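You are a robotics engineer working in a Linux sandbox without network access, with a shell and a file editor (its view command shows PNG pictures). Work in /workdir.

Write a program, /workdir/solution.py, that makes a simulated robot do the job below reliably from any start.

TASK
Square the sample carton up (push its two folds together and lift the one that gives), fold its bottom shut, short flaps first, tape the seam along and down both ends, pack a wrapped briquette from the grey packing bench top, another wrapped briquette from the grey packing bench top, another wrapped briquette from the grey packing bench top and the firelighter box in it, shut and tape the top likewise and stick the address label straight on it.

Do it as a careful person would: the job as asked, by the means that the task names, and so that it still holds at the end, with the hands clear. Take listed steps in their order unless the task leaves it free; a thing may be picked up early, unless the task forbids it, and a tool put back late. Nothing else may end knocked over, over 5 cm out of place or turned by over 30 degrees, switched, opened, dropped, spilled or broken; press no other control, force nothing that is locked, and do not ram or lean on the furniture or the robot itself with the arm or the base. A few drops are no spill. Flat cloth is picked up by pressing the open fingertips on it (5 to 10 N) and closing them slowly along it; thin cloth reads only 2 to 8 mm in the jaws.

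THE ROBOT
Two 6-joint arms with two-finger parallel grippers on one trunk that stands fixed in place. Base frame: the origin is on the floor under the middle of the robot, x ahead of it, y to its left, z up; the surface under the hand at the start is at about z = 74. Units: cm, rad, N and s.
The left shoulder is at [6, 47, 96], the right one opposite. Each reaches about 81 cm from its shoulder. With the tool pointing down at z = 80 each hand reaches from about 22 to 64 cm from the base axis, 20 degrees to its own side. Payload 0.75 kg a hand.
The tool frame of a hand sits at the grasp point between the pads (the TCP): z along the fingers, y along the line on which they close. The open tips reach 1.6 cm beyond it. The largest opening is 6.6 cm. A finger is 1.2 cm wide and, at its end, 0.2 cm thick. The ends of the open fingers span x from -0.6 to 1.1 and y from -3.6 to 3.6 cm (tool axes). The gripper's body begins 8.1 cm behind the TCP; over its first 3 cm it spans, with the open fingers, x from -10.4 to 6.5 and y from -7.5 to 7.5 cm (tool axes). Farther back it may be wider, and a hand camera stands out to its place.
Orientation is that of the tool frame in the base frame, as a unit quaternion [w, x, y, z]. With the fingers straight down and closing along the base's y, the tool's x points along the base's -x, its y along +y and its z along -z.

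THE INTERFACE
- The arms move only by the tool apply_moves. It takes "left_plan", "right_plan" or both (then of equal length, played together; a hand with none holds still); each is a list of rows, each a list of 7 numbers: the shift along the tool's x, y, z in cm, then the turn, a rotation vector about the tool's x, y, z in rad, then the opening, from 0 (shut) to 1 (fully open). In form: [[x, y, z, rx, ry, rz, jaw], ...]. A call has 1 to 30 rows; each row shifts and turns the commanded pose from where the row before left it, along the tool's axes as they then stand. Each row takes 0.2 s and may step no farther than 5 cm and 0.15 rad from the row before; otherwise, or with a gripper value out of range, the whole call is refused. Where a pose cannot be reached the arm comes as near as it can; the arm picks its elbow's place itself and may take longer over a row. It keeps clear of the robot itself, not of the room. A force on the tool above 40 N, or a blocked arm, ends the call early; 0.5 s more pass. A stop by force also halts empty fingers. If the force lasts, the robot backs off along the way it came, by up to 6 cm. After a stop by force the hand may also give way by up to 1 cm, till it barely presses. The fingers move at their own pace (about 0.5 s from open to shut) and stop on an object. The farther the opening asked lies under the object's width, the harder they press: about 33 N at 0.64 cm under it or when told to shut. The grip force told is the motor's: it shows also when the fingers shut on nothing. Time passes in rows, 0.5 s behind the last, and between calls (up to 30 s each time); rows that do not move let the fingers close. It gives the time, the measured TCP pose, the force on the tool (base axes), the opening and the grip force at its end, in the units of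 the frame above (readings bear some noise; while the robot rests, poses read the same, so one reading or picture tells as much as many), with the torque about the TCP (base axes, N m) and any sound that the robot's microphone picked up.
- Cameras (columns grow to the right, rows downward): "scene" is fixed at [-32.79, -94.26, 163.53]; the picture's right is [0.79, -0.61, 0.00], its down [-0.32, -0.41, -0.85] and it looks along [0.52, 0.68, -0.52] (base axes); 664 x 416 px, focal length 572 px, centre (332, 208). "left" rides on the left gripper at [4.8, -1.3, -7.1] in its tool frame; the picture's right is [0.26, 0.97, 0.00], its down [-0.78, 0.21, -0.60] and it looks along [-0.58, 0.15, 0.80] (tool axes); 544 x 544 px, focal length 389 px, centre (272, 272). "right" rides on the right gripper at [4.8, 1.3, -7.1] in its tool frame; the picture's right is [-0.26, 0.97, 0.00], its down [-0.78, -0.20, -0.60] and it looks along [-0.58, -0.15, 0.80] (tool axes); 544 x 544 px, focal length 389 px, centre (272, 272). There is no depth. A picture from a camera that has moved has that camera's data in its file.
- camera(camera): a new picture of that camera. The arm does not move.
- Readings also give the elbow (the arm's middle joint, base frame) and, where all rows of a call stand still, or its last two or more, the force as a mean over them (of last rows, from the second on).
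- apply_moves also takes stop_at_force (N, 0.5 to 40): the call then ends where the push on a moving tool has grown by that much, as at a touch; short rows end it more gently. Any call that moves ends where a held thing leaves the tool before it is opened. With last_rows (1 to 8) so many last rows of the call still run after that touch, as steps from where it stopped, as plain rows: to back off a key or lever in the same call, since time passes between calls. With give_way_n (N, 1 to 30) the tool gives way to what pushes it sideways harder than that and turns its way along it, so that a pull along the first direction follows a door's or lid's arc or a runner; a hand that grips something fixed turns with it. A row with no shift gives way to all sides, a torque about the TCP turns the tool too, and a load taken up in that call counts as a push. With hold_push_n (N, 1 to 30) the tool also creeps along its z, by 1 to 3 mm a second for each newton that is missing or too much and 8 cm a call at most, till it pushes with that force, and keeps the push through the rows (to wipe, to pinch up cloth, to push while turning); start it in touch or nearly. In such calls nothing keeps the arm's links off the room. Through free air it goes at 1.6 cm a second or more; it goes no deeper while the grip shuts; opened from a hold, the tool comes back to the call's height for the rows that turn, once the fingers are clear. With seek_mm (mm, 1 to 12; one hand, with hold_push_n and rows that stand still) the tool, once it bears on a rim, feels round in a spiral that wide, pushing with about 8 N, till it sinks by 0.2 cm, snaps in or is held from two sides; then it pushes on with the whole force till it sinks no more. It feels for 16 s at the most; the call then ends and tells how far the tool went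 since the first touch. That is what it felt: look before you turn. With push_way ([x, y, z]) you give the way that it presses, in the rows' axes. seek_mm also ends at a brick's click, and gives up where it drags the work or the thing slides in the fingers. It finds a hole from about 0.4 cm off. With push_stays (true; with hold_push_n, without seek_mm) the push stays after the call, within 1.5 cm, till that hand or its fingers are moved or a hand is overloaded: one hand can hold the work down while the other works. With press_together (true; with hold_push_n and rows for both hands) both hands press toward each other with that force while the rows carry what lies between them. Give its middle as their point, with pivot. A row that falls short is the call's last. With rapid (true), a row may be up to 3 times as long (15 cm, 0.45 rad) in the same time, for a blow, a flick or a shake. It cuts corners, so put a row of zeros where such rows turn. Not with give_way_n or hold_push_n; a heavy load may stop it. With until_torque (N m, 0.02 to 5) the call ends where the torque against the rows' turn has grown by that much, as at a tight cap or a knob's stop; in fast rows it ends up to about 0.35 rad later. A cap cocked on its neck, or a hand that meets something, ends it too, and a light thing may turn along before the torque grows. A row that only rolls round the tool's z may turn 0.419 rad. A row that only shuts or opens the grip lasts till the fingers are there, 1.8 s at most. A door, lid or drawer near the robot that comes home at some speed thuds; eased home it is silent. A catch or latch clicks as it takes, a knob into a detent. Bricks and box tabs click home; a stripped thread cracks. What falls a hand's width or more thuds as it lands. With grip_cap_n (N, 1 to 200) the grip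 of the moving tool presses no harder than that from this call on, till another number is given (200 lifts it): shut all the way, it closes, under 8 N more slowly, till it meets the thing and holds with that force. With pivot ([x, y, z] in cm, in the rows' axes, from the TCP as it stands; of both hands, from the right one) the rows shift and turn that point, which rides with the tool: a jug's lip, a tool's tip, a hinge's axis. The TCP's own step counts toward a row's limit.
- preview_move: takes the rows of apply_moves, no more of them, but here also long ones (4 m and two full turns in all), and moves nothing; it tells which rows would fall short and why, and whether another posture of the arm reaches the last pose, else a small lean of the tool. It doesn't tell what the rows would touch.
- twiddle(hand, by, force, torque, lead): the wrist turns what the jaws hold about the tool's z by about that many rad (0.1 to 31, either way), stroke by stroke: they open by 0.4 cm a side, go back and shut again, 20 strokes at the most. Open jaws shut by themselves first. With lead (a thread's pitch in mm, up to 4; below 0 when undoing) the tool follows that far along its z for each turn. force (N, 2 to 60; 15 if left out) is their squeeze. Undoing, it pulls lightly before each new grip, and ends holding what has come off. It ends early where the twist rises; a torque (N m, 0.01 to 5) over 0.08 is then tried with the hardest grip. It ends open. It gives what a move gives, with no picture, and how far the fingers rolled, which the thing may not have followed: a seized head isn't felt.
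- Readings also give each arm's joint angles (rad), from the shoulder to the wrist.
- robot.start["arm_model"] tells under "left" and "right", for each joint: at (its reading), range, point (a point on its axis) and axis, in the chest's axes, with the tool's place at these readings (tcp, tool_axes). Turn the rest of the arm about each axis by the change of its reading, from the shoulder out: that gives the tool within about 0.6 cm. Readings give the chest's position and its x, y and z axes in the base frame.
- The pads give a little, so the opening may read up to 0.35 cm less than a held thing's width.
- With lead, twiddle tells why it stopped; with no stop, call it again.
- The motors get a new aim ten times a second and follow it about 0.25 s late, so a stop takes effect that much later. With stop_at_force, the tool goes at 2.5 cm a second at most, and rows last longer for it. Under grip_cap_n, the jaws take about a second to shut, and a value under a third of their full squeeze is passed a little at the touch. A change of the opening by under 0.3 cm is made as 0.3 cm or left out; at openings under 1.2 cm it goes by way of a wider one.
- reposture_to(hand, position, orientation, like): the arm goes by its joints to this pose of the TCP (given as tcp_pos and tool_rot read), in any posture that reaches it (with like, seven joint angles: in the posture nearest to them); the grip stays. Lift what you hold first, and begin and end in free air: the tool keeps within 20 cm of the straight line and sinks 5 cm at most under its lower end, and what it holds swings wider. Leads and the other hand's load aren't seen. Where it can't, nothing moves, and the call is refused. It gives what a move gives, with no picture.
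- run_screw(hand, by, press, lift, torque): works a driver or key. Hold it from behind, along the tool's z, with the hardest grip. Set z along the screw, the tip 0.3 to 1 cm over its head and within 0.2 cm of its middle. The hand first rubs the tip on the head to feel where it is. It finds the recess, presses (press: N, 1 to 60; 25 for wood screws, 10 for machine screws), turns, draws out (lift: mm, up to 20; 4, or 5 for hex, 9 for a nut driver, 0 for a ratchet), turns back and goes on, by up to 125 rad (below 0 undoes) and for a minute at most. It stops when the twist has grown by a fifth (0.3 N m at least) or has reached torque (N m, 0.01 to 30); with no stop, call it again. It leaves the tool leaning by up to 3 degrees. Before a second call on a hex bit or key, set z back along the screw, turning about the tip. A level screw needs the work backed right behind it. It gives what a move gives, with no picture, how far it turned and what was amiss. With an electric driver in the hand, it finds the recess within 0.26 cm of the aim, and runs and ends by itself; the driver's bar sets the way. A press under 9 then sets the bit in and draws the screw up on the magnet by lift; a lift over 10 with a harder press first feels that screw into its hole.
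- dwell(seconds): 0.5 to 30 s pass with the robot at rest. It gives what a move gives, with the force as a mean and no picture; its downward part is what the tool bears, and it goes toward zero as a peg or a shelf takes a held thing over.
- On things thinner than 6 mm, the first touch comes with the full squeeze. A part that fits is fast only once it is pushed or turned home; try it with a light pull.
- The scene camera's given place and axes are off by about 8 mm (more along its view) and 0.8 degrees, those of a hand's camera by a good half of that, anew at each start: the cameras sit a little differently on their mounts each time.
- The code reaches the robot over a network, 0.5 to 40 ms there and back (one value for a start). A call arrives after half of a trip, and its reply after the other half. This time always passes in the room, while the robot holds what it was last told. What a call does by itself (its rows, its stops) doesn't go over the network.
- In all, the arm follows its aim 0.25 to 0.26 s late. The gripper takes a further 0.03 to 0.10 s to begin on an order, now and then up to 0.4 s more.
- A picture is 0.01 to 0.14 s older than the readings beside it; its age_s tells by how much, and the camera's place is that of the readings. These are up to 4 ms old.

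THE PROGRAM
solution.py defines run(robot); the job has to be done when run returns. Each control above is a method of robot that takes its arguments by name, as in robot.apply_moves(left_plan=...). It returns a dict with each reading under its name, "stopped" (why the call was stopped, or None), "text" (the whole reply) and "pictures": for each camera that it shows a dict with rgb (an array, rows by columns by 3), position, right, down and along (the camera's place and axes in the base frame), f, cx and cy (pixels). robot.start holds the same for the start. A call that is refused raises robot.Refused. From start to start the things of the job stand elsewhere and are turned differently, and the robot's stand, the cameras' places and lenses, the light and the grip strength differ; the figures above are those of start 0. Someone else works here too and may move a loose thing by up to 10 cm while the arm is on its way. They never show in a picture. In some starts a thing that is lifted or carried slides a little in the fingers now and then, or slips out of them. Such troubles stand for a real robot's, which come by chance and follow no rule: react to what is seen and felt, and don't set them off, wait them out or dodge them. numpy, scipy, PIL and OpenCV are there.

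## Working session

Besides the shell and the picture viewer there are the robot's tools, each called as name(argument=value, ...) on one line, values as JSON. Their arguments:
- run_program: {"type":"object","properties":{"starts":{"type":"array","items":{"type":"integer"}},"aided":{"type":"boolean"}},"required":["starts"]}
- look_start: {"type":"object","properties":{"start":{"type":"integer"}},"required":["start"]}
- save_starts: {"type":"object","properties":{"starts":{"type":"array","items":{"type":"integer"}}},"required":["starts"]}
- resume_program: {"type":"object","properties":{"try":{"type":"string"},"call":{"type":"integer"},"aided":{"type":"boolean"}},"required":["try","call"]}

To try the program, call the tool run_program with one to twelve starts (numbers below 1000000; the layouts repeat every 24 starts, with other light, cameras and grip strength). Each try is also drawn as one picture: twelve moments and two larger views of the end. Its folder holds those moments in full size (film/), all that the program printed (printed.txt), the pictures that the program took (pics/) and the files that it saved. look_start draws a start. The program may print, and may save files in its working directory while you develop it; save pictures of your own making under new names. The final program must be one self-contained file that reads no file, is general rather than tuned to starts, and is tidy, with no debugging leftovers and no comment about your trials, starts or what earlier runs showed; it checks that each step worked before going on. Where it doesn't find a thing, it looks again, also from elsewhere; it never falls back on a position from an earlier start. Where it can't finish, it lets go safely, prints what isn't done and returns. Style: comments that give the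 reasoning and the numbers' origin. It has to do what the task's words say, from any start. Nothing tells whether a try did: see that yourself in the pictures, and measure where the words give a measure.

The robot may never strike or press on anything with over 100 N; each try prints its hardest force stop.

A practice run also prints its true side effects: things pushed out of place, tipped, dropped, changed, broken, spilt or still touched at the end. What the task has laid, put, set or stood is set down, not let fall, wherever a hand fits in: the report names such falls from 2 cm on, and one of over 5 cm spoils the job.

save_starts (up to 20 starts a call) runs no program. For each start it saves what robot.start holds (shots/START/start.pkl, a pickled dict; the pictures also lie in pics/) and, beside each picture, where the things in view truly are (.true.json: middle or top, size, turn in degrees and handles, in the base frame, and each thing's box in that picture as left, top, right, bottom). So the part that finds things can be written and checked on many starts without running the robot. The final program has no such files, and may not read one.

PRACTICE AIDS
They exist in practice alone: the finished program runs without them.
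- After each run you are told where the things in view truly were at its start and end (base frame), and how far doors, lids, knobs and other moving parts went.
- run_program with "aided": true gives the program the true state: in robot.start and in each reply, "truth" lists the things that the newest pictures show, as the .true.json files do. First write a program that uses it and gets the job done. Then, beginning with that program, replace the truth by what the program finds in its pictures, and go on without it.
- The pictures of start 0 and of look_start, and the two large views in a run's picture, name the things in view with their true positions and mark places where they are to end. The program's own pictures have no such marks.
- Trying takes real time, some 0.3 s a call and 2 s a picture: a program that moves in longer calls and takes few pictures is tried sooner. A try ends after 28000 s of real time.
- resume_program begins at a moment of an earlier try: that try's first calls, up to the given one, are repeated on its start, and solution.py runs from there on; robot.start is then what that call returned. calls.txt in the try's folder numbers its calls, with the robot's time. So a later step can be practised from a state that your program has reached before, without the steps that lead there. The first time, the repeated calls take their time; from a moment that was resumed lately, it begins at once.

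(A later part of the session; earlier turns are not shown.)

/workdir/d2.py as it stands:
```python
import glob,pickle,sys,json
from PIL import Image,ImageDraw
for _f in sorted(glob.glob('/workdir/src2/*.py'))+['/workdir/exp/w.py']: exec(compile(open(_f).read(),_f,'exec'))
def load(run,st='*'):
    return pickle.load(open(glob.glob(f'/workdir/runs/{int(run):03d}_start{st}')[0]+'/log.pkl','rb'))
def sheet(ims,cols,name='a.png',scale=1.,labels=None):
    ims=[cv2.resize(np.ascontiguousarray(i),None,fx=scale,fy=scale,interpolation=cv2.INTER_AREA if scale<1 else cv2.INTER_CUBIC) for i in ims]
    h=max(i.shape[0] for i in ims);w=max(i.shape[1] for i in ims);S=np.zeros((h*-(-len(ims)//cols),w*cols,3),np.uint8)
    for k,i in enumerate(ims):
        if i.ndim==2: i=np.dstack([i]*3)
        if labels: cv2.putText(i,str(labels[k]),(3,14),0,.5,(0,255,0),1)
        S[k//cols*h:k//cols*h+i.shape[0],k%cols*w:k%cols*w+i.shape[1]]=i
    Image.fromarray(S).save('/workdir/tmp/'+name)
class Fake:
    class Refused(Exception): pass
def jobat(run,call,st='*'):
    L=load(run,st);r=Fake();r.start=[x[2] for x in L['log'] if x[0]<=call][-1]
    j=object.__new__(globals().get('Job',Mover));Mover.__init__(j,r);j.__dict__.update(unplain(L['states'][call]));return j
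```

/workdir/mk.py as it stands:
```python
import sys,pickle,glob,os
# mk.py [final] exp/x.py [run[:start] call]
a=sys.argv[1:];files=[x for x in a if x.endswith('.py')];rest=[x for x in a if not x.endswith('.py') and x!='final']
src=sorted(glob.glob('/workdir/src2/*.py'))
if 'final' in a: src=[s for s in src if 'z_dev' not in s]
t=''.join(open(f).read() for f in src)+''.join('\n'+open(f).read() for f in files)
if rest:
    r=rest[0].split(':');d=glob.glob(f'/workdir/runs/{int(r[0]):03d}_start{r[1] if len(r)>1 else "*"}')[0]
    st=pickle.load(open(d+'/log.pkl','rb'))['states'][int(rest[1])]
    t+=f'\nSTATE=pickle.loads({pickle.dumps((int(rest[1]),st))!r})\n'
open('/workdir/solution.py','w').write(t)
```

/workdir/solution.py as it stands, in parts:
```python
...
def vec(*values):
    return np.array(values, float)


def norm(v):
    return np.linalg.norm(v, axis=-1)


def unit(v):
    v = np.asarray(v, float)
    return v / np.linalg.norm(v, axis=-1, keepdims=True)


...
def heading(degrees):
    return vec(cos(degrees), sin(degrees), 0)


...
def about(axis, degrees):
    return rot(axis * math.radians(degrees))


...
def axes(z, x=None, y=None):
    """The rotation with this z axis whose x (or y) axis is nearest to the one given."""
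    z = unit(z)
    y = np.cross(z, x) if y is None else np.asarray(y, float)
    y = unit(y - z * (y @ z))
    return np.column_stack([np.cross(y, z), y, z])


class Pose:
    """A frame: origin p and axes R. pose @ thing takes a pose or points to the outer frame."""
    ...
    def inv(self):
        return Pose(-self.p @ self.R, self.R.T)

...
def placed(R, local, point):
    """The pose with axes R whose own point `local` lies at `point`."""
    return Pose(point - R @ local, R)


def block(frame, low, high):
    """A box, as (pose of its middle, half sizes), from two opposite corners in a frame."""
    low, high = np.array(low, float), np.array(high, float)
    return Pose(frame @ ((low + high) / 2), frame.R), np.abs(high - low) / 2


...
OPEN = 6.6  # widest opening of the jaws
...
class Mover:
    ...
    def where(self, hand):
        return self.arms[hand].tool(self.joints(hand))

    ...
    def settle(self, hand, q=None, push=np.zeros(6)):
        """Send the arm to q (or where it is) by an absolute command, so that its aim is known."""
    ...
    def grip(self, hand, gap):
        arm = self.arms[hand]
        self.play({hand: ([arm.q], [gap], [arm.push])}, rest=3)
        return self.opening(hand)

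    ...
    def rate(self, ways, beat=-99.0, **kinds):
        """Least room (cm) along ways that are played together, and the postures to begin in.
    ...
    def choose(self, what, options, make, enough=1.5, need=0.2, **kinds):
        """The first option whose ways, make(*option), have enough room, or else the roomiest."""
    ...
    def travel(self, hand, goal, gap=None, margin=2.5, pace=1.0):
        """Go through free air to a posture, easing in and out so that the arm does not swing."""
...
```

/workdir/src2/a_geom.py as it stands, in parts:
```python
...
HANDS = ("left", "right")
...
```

```bash
cd /workdir && cat calfit.py calfit2.py exp/cal.py; ls src; grep -n "class Cam" -A45 src/*.py dev.py | cut -c1-170 | head -90
```

```text
from dev import *
from scipy.ndimage import map_coordinates
def feats(p,fm):
    im=cv2.GaussianBlur(p['rgb'].astype(np.float32),(0,0),.7)
    return (im[...,0]-im[...,2]),im.sum(2)/3
def segs(y0):
    # y0: y of fold L ; (a,b,outward,kind,group)
    S=[]
    for sx in(-1,1):
        S.append((A(34.5+sx*12.7,y0-16,75.2),A(34.5+sx*12.7,y0-36,75.2),X*sx,'e',0,[A(-sx*.4,0,-.95)]))
        S.append((A(34.5+sx*12.7,y0-1,74.3),A(34.5+sx*12.7,y0-14,74.3),X*sx,'e',1,[A(0,0,-.3),A(-sx*.4,0,.65)]))
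        S.append((A(34.5+sx*6,y0-.3,74.65),A(34.5+sx*12,y0-.3,74.65),Y,'e',2,[A(0,0,-.65)]))
        S.append((A(34.5+sx*6,y0-36.7,75.2),A(34.5+sx*12,y0-36.7,75.2),-Y,'e',3,[A(0,0,-.65)]))
        S.append((A(34.5+sx*5.1,y0-17,75.2),A(34.5+sx*5.1,y0-35,75.2),X*sx,'c',6,[]))
    S.append((A(30.5,y0,74.65),A(38.5,y0,74.65),Y,'e',4,[A(0,0,-.65)]))
    S.append((A(30.5,y0-37,75.2),A(38.5,y0-37,75.2),-Y,'e',5,[A(0,0,-.65)]))
    return S
def match(p,F,fm,S,R,t,rng,sh):
    out=[]
    for a,b,o,kind,g,alt in S:
        P=a+(b-a)*np.linspace(0,1,int(np.linalg.norm(b-a)*2))[:,None];P0=P.copy();P=P+o*sh[g]
        u=proj(P,R,t,p);d=unit(u[-1]-u[0]);n=A(-d[1],d[0])
        if n@(proj(P[0]+o*.1,R,t,p)-u[0])<0:n=-n
        best=max([A(0,0,0)]+alt,key=lambda v:(proj(P+v,R,t,p)@n).mean());P=P+best;P0=P0+best;u=proj(P,R,t,p)
        if kind=='c' and rng>8: continue
        s=np.arange(-rng-3,rng+3.01,.25);G=u[:,None]+s[:,None]*n
        v=map_coordinates(F[0 if kind=='e' else 1],[G[...,1],G[...,0]],order=1)
        bad=map_coordinates(fm,[G[...,1],G[...,0]],order=0,cval=1)
        if kind=='e': sc=v[:,6:-18]-v[:,18:-6];sc[(bad[:,:-24]+bad[:,24:])>0]=0;th=12
        else: sc=(v[:,:-24]+v[:,24:])/2-v[:,12:-12];sc[bad.any(1)]=0;th=1.5
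        k=sc.argmax(1);ok=sc.max(1)>th
        for i in np.where(ok)[0]: out.append([*P0[i],*n,(u[i]@n)+s[k[i]+12],g,*o,1 if kind=='e' else .3])
    return np.array(out)
def res(M,R,t,p,sh): return ((proj(M[:,:3]+M[:,7:10]*sh[M[:,6].astype(int)][:,None],R,t,p)*M[:,3:5]).sum(1)-M[:,5])*M[:,10]
if __name__=='__main__':
  D={};sh=np.zeros(7);ims=[]
  for st,y0 in((10,32.5),(18,32.5),(13,37.5)):
    L=load(4,f'start{st}')
    for h in HANDS:
        P=[p for p in L['pics'] if p['cam']==h]
        fm=cv2.dilate((np.max([cv2.blur(p['rgb'],(5,5)).max(2) for p in P],0)<70).astype(np.uint8),np.ones((9,9)));ims.append(fm*255)
        D[st,h]=[]
        for p in P:
            R,t=camRT(p);F=feats(p,fm)
            for rng in(45,30,15,8,4,3):
                M=match(p,F,fm,segs(y0),R,t,rng,sh)
                r=least_squares(lambda x:np.r_[res(M,rot(x[:3])@R,t+x[3:],p,sh),x[3:]*(rng-3)],np.zeros(6),loss='soft_l1',f_scale=rng/8)
                R=rot(r.x[:3])@R;t=t+r.x[3:]
            R0,t0=camRT(p);q=np.delete(p['read'][h+'_joint angles'],2)
            if st==10: print(h,q,deg(rvec(R@R0.T)),t-t0,len(M),np.median(np.abs(r.fun)).round(2))
            D[st,h].append(({k:v for k,v in p.items() if k!='rgb'},M,R,t,q,np.median(np.abs(r.fun))))
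  pickle.dump(D,open('tmp/cal.pkl','wb'));sheet(ims,6,'a.png',.4)
from calfit import *
D=pickle.load(open('tmp/cal.pkl','rb'))
def grav(h,q):
    p,R,P,Ax=chain(h,q);w=P[3];e=P[2]
    ms=[(0.79,SH[h]+(e-SH[h])*.68,1),(0.32,e+(w-e)*.35,2),(0.41,e+(w-e)*.84,3),(0.115,w+R[:,2]*4.7,4),(0.6,w+R[:,2]*11,5)]
    return np.array([sum(m*9.81*np.cross(c-P[j],-Z)@Ax[j]/100 for m,c,k in ms if k>=j) for j in range(6)])
G={'off':6,'cam':6,'brot':2,'bpos':3,'sag':3,'play':2,'gain':6,'load':6,'tool':2,'bl':6,'sh':7,'f':1,'len':2,'sgn':6}
def model(x,names,h,d):
    p,M,R1,t1,q,_,g,tau,Rm,tm=d;v={k:np.zeros(n) for k,n in G.items()};i=0
    for k in names: v[k]=x[i:i+G[k]];i+=G[k]
    dq=v['off']+v['gain']*q+v['load']*tau+v['bl']*np.tanh(tau/A(.3,.3,.2,.03,.03,.02))+v['sgn']*np.tanh(g/.03)
    dq[[1,2,4]]+=v['sag']*g[[1,2,4]];dq[3]+=v['play'][0]*g[3]+v['play'][1]*np.tanh(g[3]/.02)
    pp,R=fk(h,q+rad(dq));B=rot(rad([*v['brot'],0]));pp=SH[h]+B@(pp-SH[h])+v['bpos'];R=B@R
    return R@rot(rad(v['cam'][:3]))@Rm,pp+R@(tm+v['cam'][3:]),v,pp,R
for (st,h),L in D.items():
    for i,d in enumerate(L):
        p,M,R1,t1,q,e=d;r=p['read'];pp,R=fk(h,q);R0,t0=camRT(p)
        tau=jac(h,q).T@np.r_[np.array(r[h+'_ft_force'])/100,r[h+'_wrist_torque']]
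        L[i]=(p,M[::6],R1,t1,q,e,grav(h,q),tau,R.T@R0,R.T@(t0-pp))
    D[st,h]=[d for d in L if d[5]<.3 and len(d[1])>30 and np.linalg.norm(d[3]-d[0]["position"])<3]
import sys
if __name__=='__main__':
 for names in [a.split(',') for a in sys.argv[1:]]:
  print(names)
  for (st,h),L in D.items():
    def f(x):
        o=[]
        for d in L:
            R,t,v,_,_=model(x,names,h,d);p=dict(d[0]);p['f']*=1+v['f'][0]/100;o.append(res(d[1],R,t,p,v['sh']))
        return np.r_[np.concatenate(o),x*.5]
    r=least_squares(f,np.zeros(sum(G[k] for k in names)),max_nfev=6);v=model(r.x,names,h,L[0])[2]
    E=np.array([model(r.x,names,h,d)[3]-fk(h,d[4])[0] for d in L])
    print(st,h[0],len(L),'rms %.2f'%np.sqrt((r.fun**2).mean()),*[f'{k}{v[k]}' for k in names],'tcp',E.mean(0),E.std(0))
CAMP={'left':A(4.8,-1.3,-7.1),'right':A(4.8,1.3,-7.1)}
CAMA={'left':unit([-.58,.15,.8]),'right':unit([-.58,-.15,.8])}
def main(b):
    T={t['name']:t for t in b.robot.start['truth']}
    t=T['sample carton inside'];a=rad(t['yaw']);ex=A(np.cos(a),np.sin(a),0);ey=np.cross(Z,ex)
    c=A(*t['top'][:2],75)+4.5*ey+7.5*ex;print(c)
    rng=np.random.default_rng(1)
    D=frame(-Z,Y)
    b.go(left=([30,47,105],D),right=([30,-40,105],D));b.look('scene')
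    for h in HANDS:
        n=0
        while n<(22 if h=='left' else 14):
            q=rng.uniform([-.3,-.7,.8,-1.4,0.2,-2.5],[1.5,.9,2.4,1.4,2.1,2.5])
            p,R=fk(h,q)
            if p[2]<97 or p[2]>125 or p[0]>50 or p[0]<20 or p[1]>55: continue
            v=c-(p+R@CAMP[h])
            if unit(v)@(R@unit(CAMA[h]+A(.1,0,.1)))<np.cos(.17) or v[2]>-0.55*np.linalg.norm(v): continue
            q0=ik(h,*b.cmd[h],b.q(h));m=int(np.abs(q-q0).max()/.06)+1
            W=[fk(h,q0+(q-q0)*i/m) for i in range(1,m+1)]
            if min(w[0][2] for w in W)<95 or max(w[0][0] for w in W)>54 or max(w[0][1] for w in W)>58 or min(w[0][0] for w in W)<18: continue
            b.go(**{h:W},step=4,turn=.14,wait=1,quiet=True);b.look(h);n+=1
        q=ik(h,A(30,47*-SG[h],105),D);q0=ik(h,*b.cmd[h],b.q(h));m=int(np.abs(q-q0).max()/.06)+1
        b.go(**{h:[fk(h,q0+(q-q0)*i/m) for i in range(1,m+1)]},step=4,turn=.14)
lib0.py
```

```bash
cd /workdir && cat > tmp/q.py <<'EOF'
from d2 import *
for s in range(24):
    S=pickle.load(open(f'shots/{s}/start.pkl','rb'))
    print(s,*[np.round(S[h+'_tcp_pos']) for h in HANDS],*[np.round(S[h+'_joint angles'],1) for h in HANDS],np.round(S['pictures']['scene']['position']),S['chest position'],[round(S['pictures'][c]['f']) for c in S['pictures']])
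print({k:(v if k!='rgb' else v.shape) for k,v in S['pictures']['left'].items()})
EOF
./py tmp/q.py
```

```text
0 [ 36.  43. 105.] [ 41. -56.  94.] [ 0.1 -0.2  0.   1.8  0.   1.5  0.1] [-0.2  0.1  0.   1.9  0.   1.2 -0.2] [-33. -94. 164.] [0.02, 0.0, 96.0] [572, 389, 389]
1 [ 32.  16. 103.] [ 34. -10.  98.] [0.9 0.2 0.  1.5 0.  1.5 0.9] [0.9 0.4 0.  1.3 0.  1.5 0.9] [ -3. -35. 163.] [-0.01, 0.01, 96.0] [464, 389, 389]
2 [39. 13. 97.] [ 37. -20. 101.] [0.8 0.4 0.  1.3 0.  1.5 0.8] [0.7 0.2 0.  1.5 0.  1.5 0.7] [ 10. -43. 162.] [-0.0, -0.01, 96.01] [442, 389, 389]
3 [ 32.  15. 103.] [ 34. -10. 101.] [0.9 0.2 0.  1.4 0.  1.5 0.9] [0.9 0.4 0.  1.2 0.  1.6 0.9] [  8.  59. 162.] [-0.02, -0.02, 96.01] [488, 389, 389]
4 [ 34.  11. 100.] [ 37. -20.  98.] [0.9 0.3 0.  1.3 0.  1.5 0.9] [ 0.7  0.2  0.   1.6 -0.   1.4  0.7] [-15. -66. 186.] [-0.01, 0.0, 96.02] [572, 389, 389]
5 [42. 22. 97.] [ 38. -16.  99.] [0.6 0.3 0.  1.5 0.  1.4 0.6] [0.8 0.3 0.  1.4 0.  1.5 0.8] [-14. -63. 189.] [-0.02, -0.0, 96.0] [572, 389, 389]
6 [ 34.  11. 101.] [ 31. -17. 108.] [ 0.9  0.4  0.   1.3 -0.   1.5  0.9] [ 0.9  0.1  0.   1.4 -0.   1.7  0.9] [-15. -95. 160.] [-0.0, 0.0, 96.01] [572, 389, 389]
7 [ 33.  30. 101.] [ 35.  -3. 100.] [ 0.6 -0.1  0.   1.9  0.   1.4  0.6] [1.  0.7 0.  0.7 0.  1.7 1. ] [-12.  71. 184.] [-0.0, -0.01, 96.01] [572, 389, 389]
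8 [ 31.  18. 107.] [ 32. -14.  99.] [0.9 0.1 0.  1.4 0.  1.7 0.9] [ 0.9  0.3  0.   1.5 -0.   1.4  0.9] [-13. -76. 179.] [-0.02, 0.0, 95.99] [572, 389, 389]
9 [ 35.  23. 106.] [ 29.  -1. 107.] [0.7 0.  0.  1.5 0.  1.6 0.7] [1.1 0.8 0.  0.3 0.  2.1 1.1] [  5.  16. 186.] [0.0, -0.01, 95.99] [477, 389, 389]
10 [ 33.  12. 105.] [ 32. -16. 103.] [0.9 0.3 0.  1.2 0.  1.7 0.9] [0.9 0.2 0.  1.4 0.  1.5 0.9] [  9. -13. 176.] [0.0, 0.02, 95.99] [401, 389, 389]
11 [43. 35. 99.] [ 28.  -6. 103.] [0.3 0.1 0.  1.6 0.  1.4 0.3] [1.1 0.4 0.  1.1 0.  1.6 1.1] [  4. -40. 161.] [0.0, 0.01, 96.0] [539, 389, 389]
12 [ 31.  17. 107.] [ 33. -12.  99.] [0.9 0.1 0.  1.4 0.  1.6 0.9] [0.9 0.3 0.  1.4 0.  1.4 0.9] [-22. -86. 212.] [0.0, 0.01, 96.01] [572, 389, 389]
13 [ 35.  22. 103.] [ 33. -13. 101.] [0.7 0.1 0.  1.6 0.  1.5 0.7] [ 0.9  0.3  0.   1.4 -0.   1.5  0.9] [ -3. -34. 162.] [-0.0, -0.01, 96.01] [439, 389, 389]
14 [38. 18. 99.] [ 27.  -9. 107.] [0.7 0.3 0.  1.4 0.  1.5 0.7] [1.1 0.3 0.  1.2 0.  1.7 1. ] [ -7.   9. 209.] [0.01, -0.0, 95.99] [572, 389, 389]
15 [ 41.  34. 101.] [ 29.  -2. 101.] [ 0.4  0.1  0.   1.7 -0.   1.4  0.4] [1.1 0.6 0.  0.9 0.  1.7 1.1] [ 12.  27. 176.] [0.01, -0.01, 95.98] [465, 389, 389]
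16 [41. 27. 97.] [35. -6. 99.] [0.5 0.2 0.  1.6 0.  1.3 0.5] [1.  0.5 0.  1.1 0.  1.6 1. ] [ -3. -34. 161.] [-0.01, 0.01, 96.0] [435, 389, 389]
17 [ 32.  14. 104.] [34. -8. 98.] [0.9 0.2 0.  1.4 0.  1.6 0.9] [0.9 0.5 0.  1.2 0.  1.5 0.9] [  7. -46. 162.] [-0.0, -0.02, 95.98] [496, 389, 389]
18 [ 38.  18. 101.] [ 33. -13. 105.] [0.7 0.2 0.  1.4 0.  1.5 0.7] [0.9 0.3 0.  1.2 0.  1.7 0.9] [ -28. -101.  201.] [0.01, 0.0, 96.01] [572, 389, 389]
19 [ 31.  16. 105.] [ 33. -13. 104.] [0.9 0.1 0.  1.4 0.  1.6 0.9] [0.9 0.3 0.  1.3 0.  1.6 0.9] [ 15.  55. 154.] [-0.0, -0.0, 96.0] [441, 389, 389]
20 [37. 19. 99.] [ 28.  -9. 105.] [0.7 0.2 0.  1.5 0.  1.4 0.7] [1.1 0.3 0.  1.2 0.  1.7 1.1] [  3. -19. 178.] [-0.0, -0.0, 96.0] [407, 389, 389]
21 [ 37.  47. 105.] [29.  4. 95.] [-0.  -0.1  0.   1.8  0.   1.5 -0. ] [1.2 0.8 0.  0.7 0.  1.7 1.1] [  5. -19. 164.] [0.01, 0.01, 96.01] [394, 389, 389]
22 [ 36.  31. 108.] [ 29.   1. 100.] [ 0.5 -0.1  0.   1.6  0.   1.6  0.5] [1.1 0.7 0.  0.7 0.  1.8 1.1] [  7. -35. 163.] [-0.01, 0.01, 96.01] [469, 389, 389]
23 [46. 32. 99.] [35. -6. 99.] [0.3 0.3 0.  1.5 0.  1.4 0.3] [1.  0.5 0.  1.  0.  1.6 1. ] [ 16. -18. 174.] [-0.01, 0.02, 95.98] [404, 389, 389]
{'position': array([ 41.61,  31.12, 106.26]), 'right': array([-0.25,  0.97,  0.01]), 'down': array([0.78, 0.2 , 0.59]), 'along': array([ 0.57,  0.16, -0.81]), 'f': 389.3, 'cx': 272.0, 'cy': 272.0, 'age_s': 0.083, 'rgb': (544, 544, 3)}
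```

```bash
cd /workdir && cat > exp/sv.py <<'EOF'
def viewpoint(j,hand,eye,at,roll):
    arm=j.arms[hand];sight=arm.camera.z-.18*arm.camera.y
    R=axes(at-eye,x=unit(arm.shoulder-eye)-Z)@about(Z,roll)@axes(sight,x=X).T
    return placed(R,arm.camera.p,eye)
def snap(j,h,q):
    j.travel(h,q,OPEN);j.grip(h,OPEN);j.robot.camera(camera=h)
def main(j):
    j.robot.verbose=False
    for h in HANDS:
        p=j.reply['pictures'][h];j.arms[h].camera=j.where(h).inv()@Pose(p['position'],axes(p['along'],x=p['right']))
    for h in HANDS: j.settle(h)
    j.world['unknown']=[block(Pose(),(0,-150,0),(150,150,88)),block(Pose(),(56,-150,0),(150,150,102)),block(Pose(),(-50,70,0),(150,150,200)),block(Pose(),(75,-150,0),(150,150,200))]
    for h,ys in(('right',(0,-22,-42)),('left',(8,32,55))):
        if h=='right':
            o,W,st=j.choose('look',[(0,)],lambda r:{'left':[viewpoint(j,'left',vec(30,40,114),vec(40,40,74),r)]});j.travel('left',st['left'])
        for y in ys:
            o,W,st=j.choose('look',[(0,),(30,),(-30,)],lambda r:{h:[viewpoint(j,h,vec(29,y+.15*(j.arms[h].shoulder[1]-y),114),vec(40,y,74),r)]});snap(j,h,st[h])
    t=j.robot.truth['inside'];ex=heading(t['yaw']);c=vec(*t['top'][:2],75)+4.5*np.cross(Z,ex)+7.5*ex
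    for h in HANDS:
        home=j.arms[h].q;Q=[]
        for k in range(400):
            eye=j.random.uniform((18,-30,98),(55,60,122));v=eye-c
            if not(27<norm(v)<55 and v[2]>.5*norm(v)): continue
            room,st=j.rate({h:[viewpoint(j,h,eye,c,j.random.uniform(-150,150))]},beat=3)
            if room>3: Q.append(st[h])
        Q=np.array(Q);S=[home]
        for k in range(7): S.append(Q[norm((Q[:,None]-S)*vec(2,2,2,1,1.5,.6)).min(1).argmax()])
        S=S[1:];print(h,len(Q),end=' ')
        while S:
            q=S.pop(int(np.argmin(norm(np.array(S)-j.arms[h].q))))
            try: snap(j,h,q)
            except Trouble as e: print(e)
        j.travel(h,home)
EOF
python3 mk.py exp/w.py exp/sv.py; cat > dry0.py <<'EOF'
import sys,pickle,os,numpy as np,time
S=pickle.load(open(f'/workdir/shots/{sys.argv[1]}/start.pkl','rb'))
G={'__name__':'sol'};exec(compile(open('/workdir/solution.py').read(),'solution.py','exec'),G);os.chdir('/workdir/tmp')
import json
S['truth']=json.load(open(f'/workdir/shots/{sys.argv[1]}/pics/000_scene.true.json'))
if isinstance(S['truth'],dict): S['truth']=S['truth']['things']
spy=[];old=G['Spy'].__init__
def init(s,r): old(s,r);s.verbose=False;spy.append(s)
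G['Spy'].__init__=init
class R:
    class Refused(Exception): pass
    start=S
    def camera(s,camera): print(spy[0].job.arms[camera].q);return dict(pictures=S['pictures'],truth=S['truth'])
    def any(s,**kw):
        j=spy[0].job;o=dict(s.start);o['stopped']=None;o.pop('arm_model')
        for h,a in j.arms.items():
            if a.q is not None: o[h+'_joint angles']=np.insert(a.q,2,0);o[h+'_finger_gap']=a.gap
        return o
    apply_moves=dwell=reposture_to=any
t=time.time();G['run'](R());print('dry ok',spy[0].n,time.time()-t)
EOF
./py dry0.py 7 | tail -22;  ./py dry0.py 0 | tail -1
```

```text
[0.91 0.53 0.81 0.23 1.82 0.58]
[0.67 0.07 1.49 0.06 1.75 0.09]
[ 0.09 -0.18  1.79  0.1   1.72 -0.04]
[0.9  0.4  1.02 0.05 1.88 0.12]
[ 0.42 -0.09  1.69  0.08  1.72  0.04]
[-0.38 -0.15  1.76  0.13  1.73 -0.14]
left 142 [-0.26 -0.53  2.8   1.67  0.75  0.32]
[ 0.93  0.06  1.43  2.59 -1.3  -0.16]
[ 0.68 -0.85  2.42 -0.32  0.67  2.66]
[ 1.25  0.37  1.41 -0.61  1.46  2.34]
[ 1.51 -0.6   2.56 -1.05  1.59 -0.65]
[ 1.16  0.69  0.94 -1.07  1.97 -1.66]
[-0.4  -0.18  1.96 -2.49 -0.95 -0.27]
right 10 [ 0.97  0.57  0.92  0.09  1.2  -0.32]
[1.1  0.33 1.39 0.16 0.8  0.42]
[0.92 0.37 1.51 0.98 0.56 0.48]
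[0.84 0.49 1.07 0.75 0.89 1.05]
[ 0.75  0.45  1.76  1.9   0.75 -0.13]
[ 0.84  0.57  1.02  0.01  0.72 -2.1 ]
[ 1.55  0.65  1.16 -1.12  1.28 -0.45]
dry ok 68 0.7023427486419678
dry ok 70 0.6297261714935303
```

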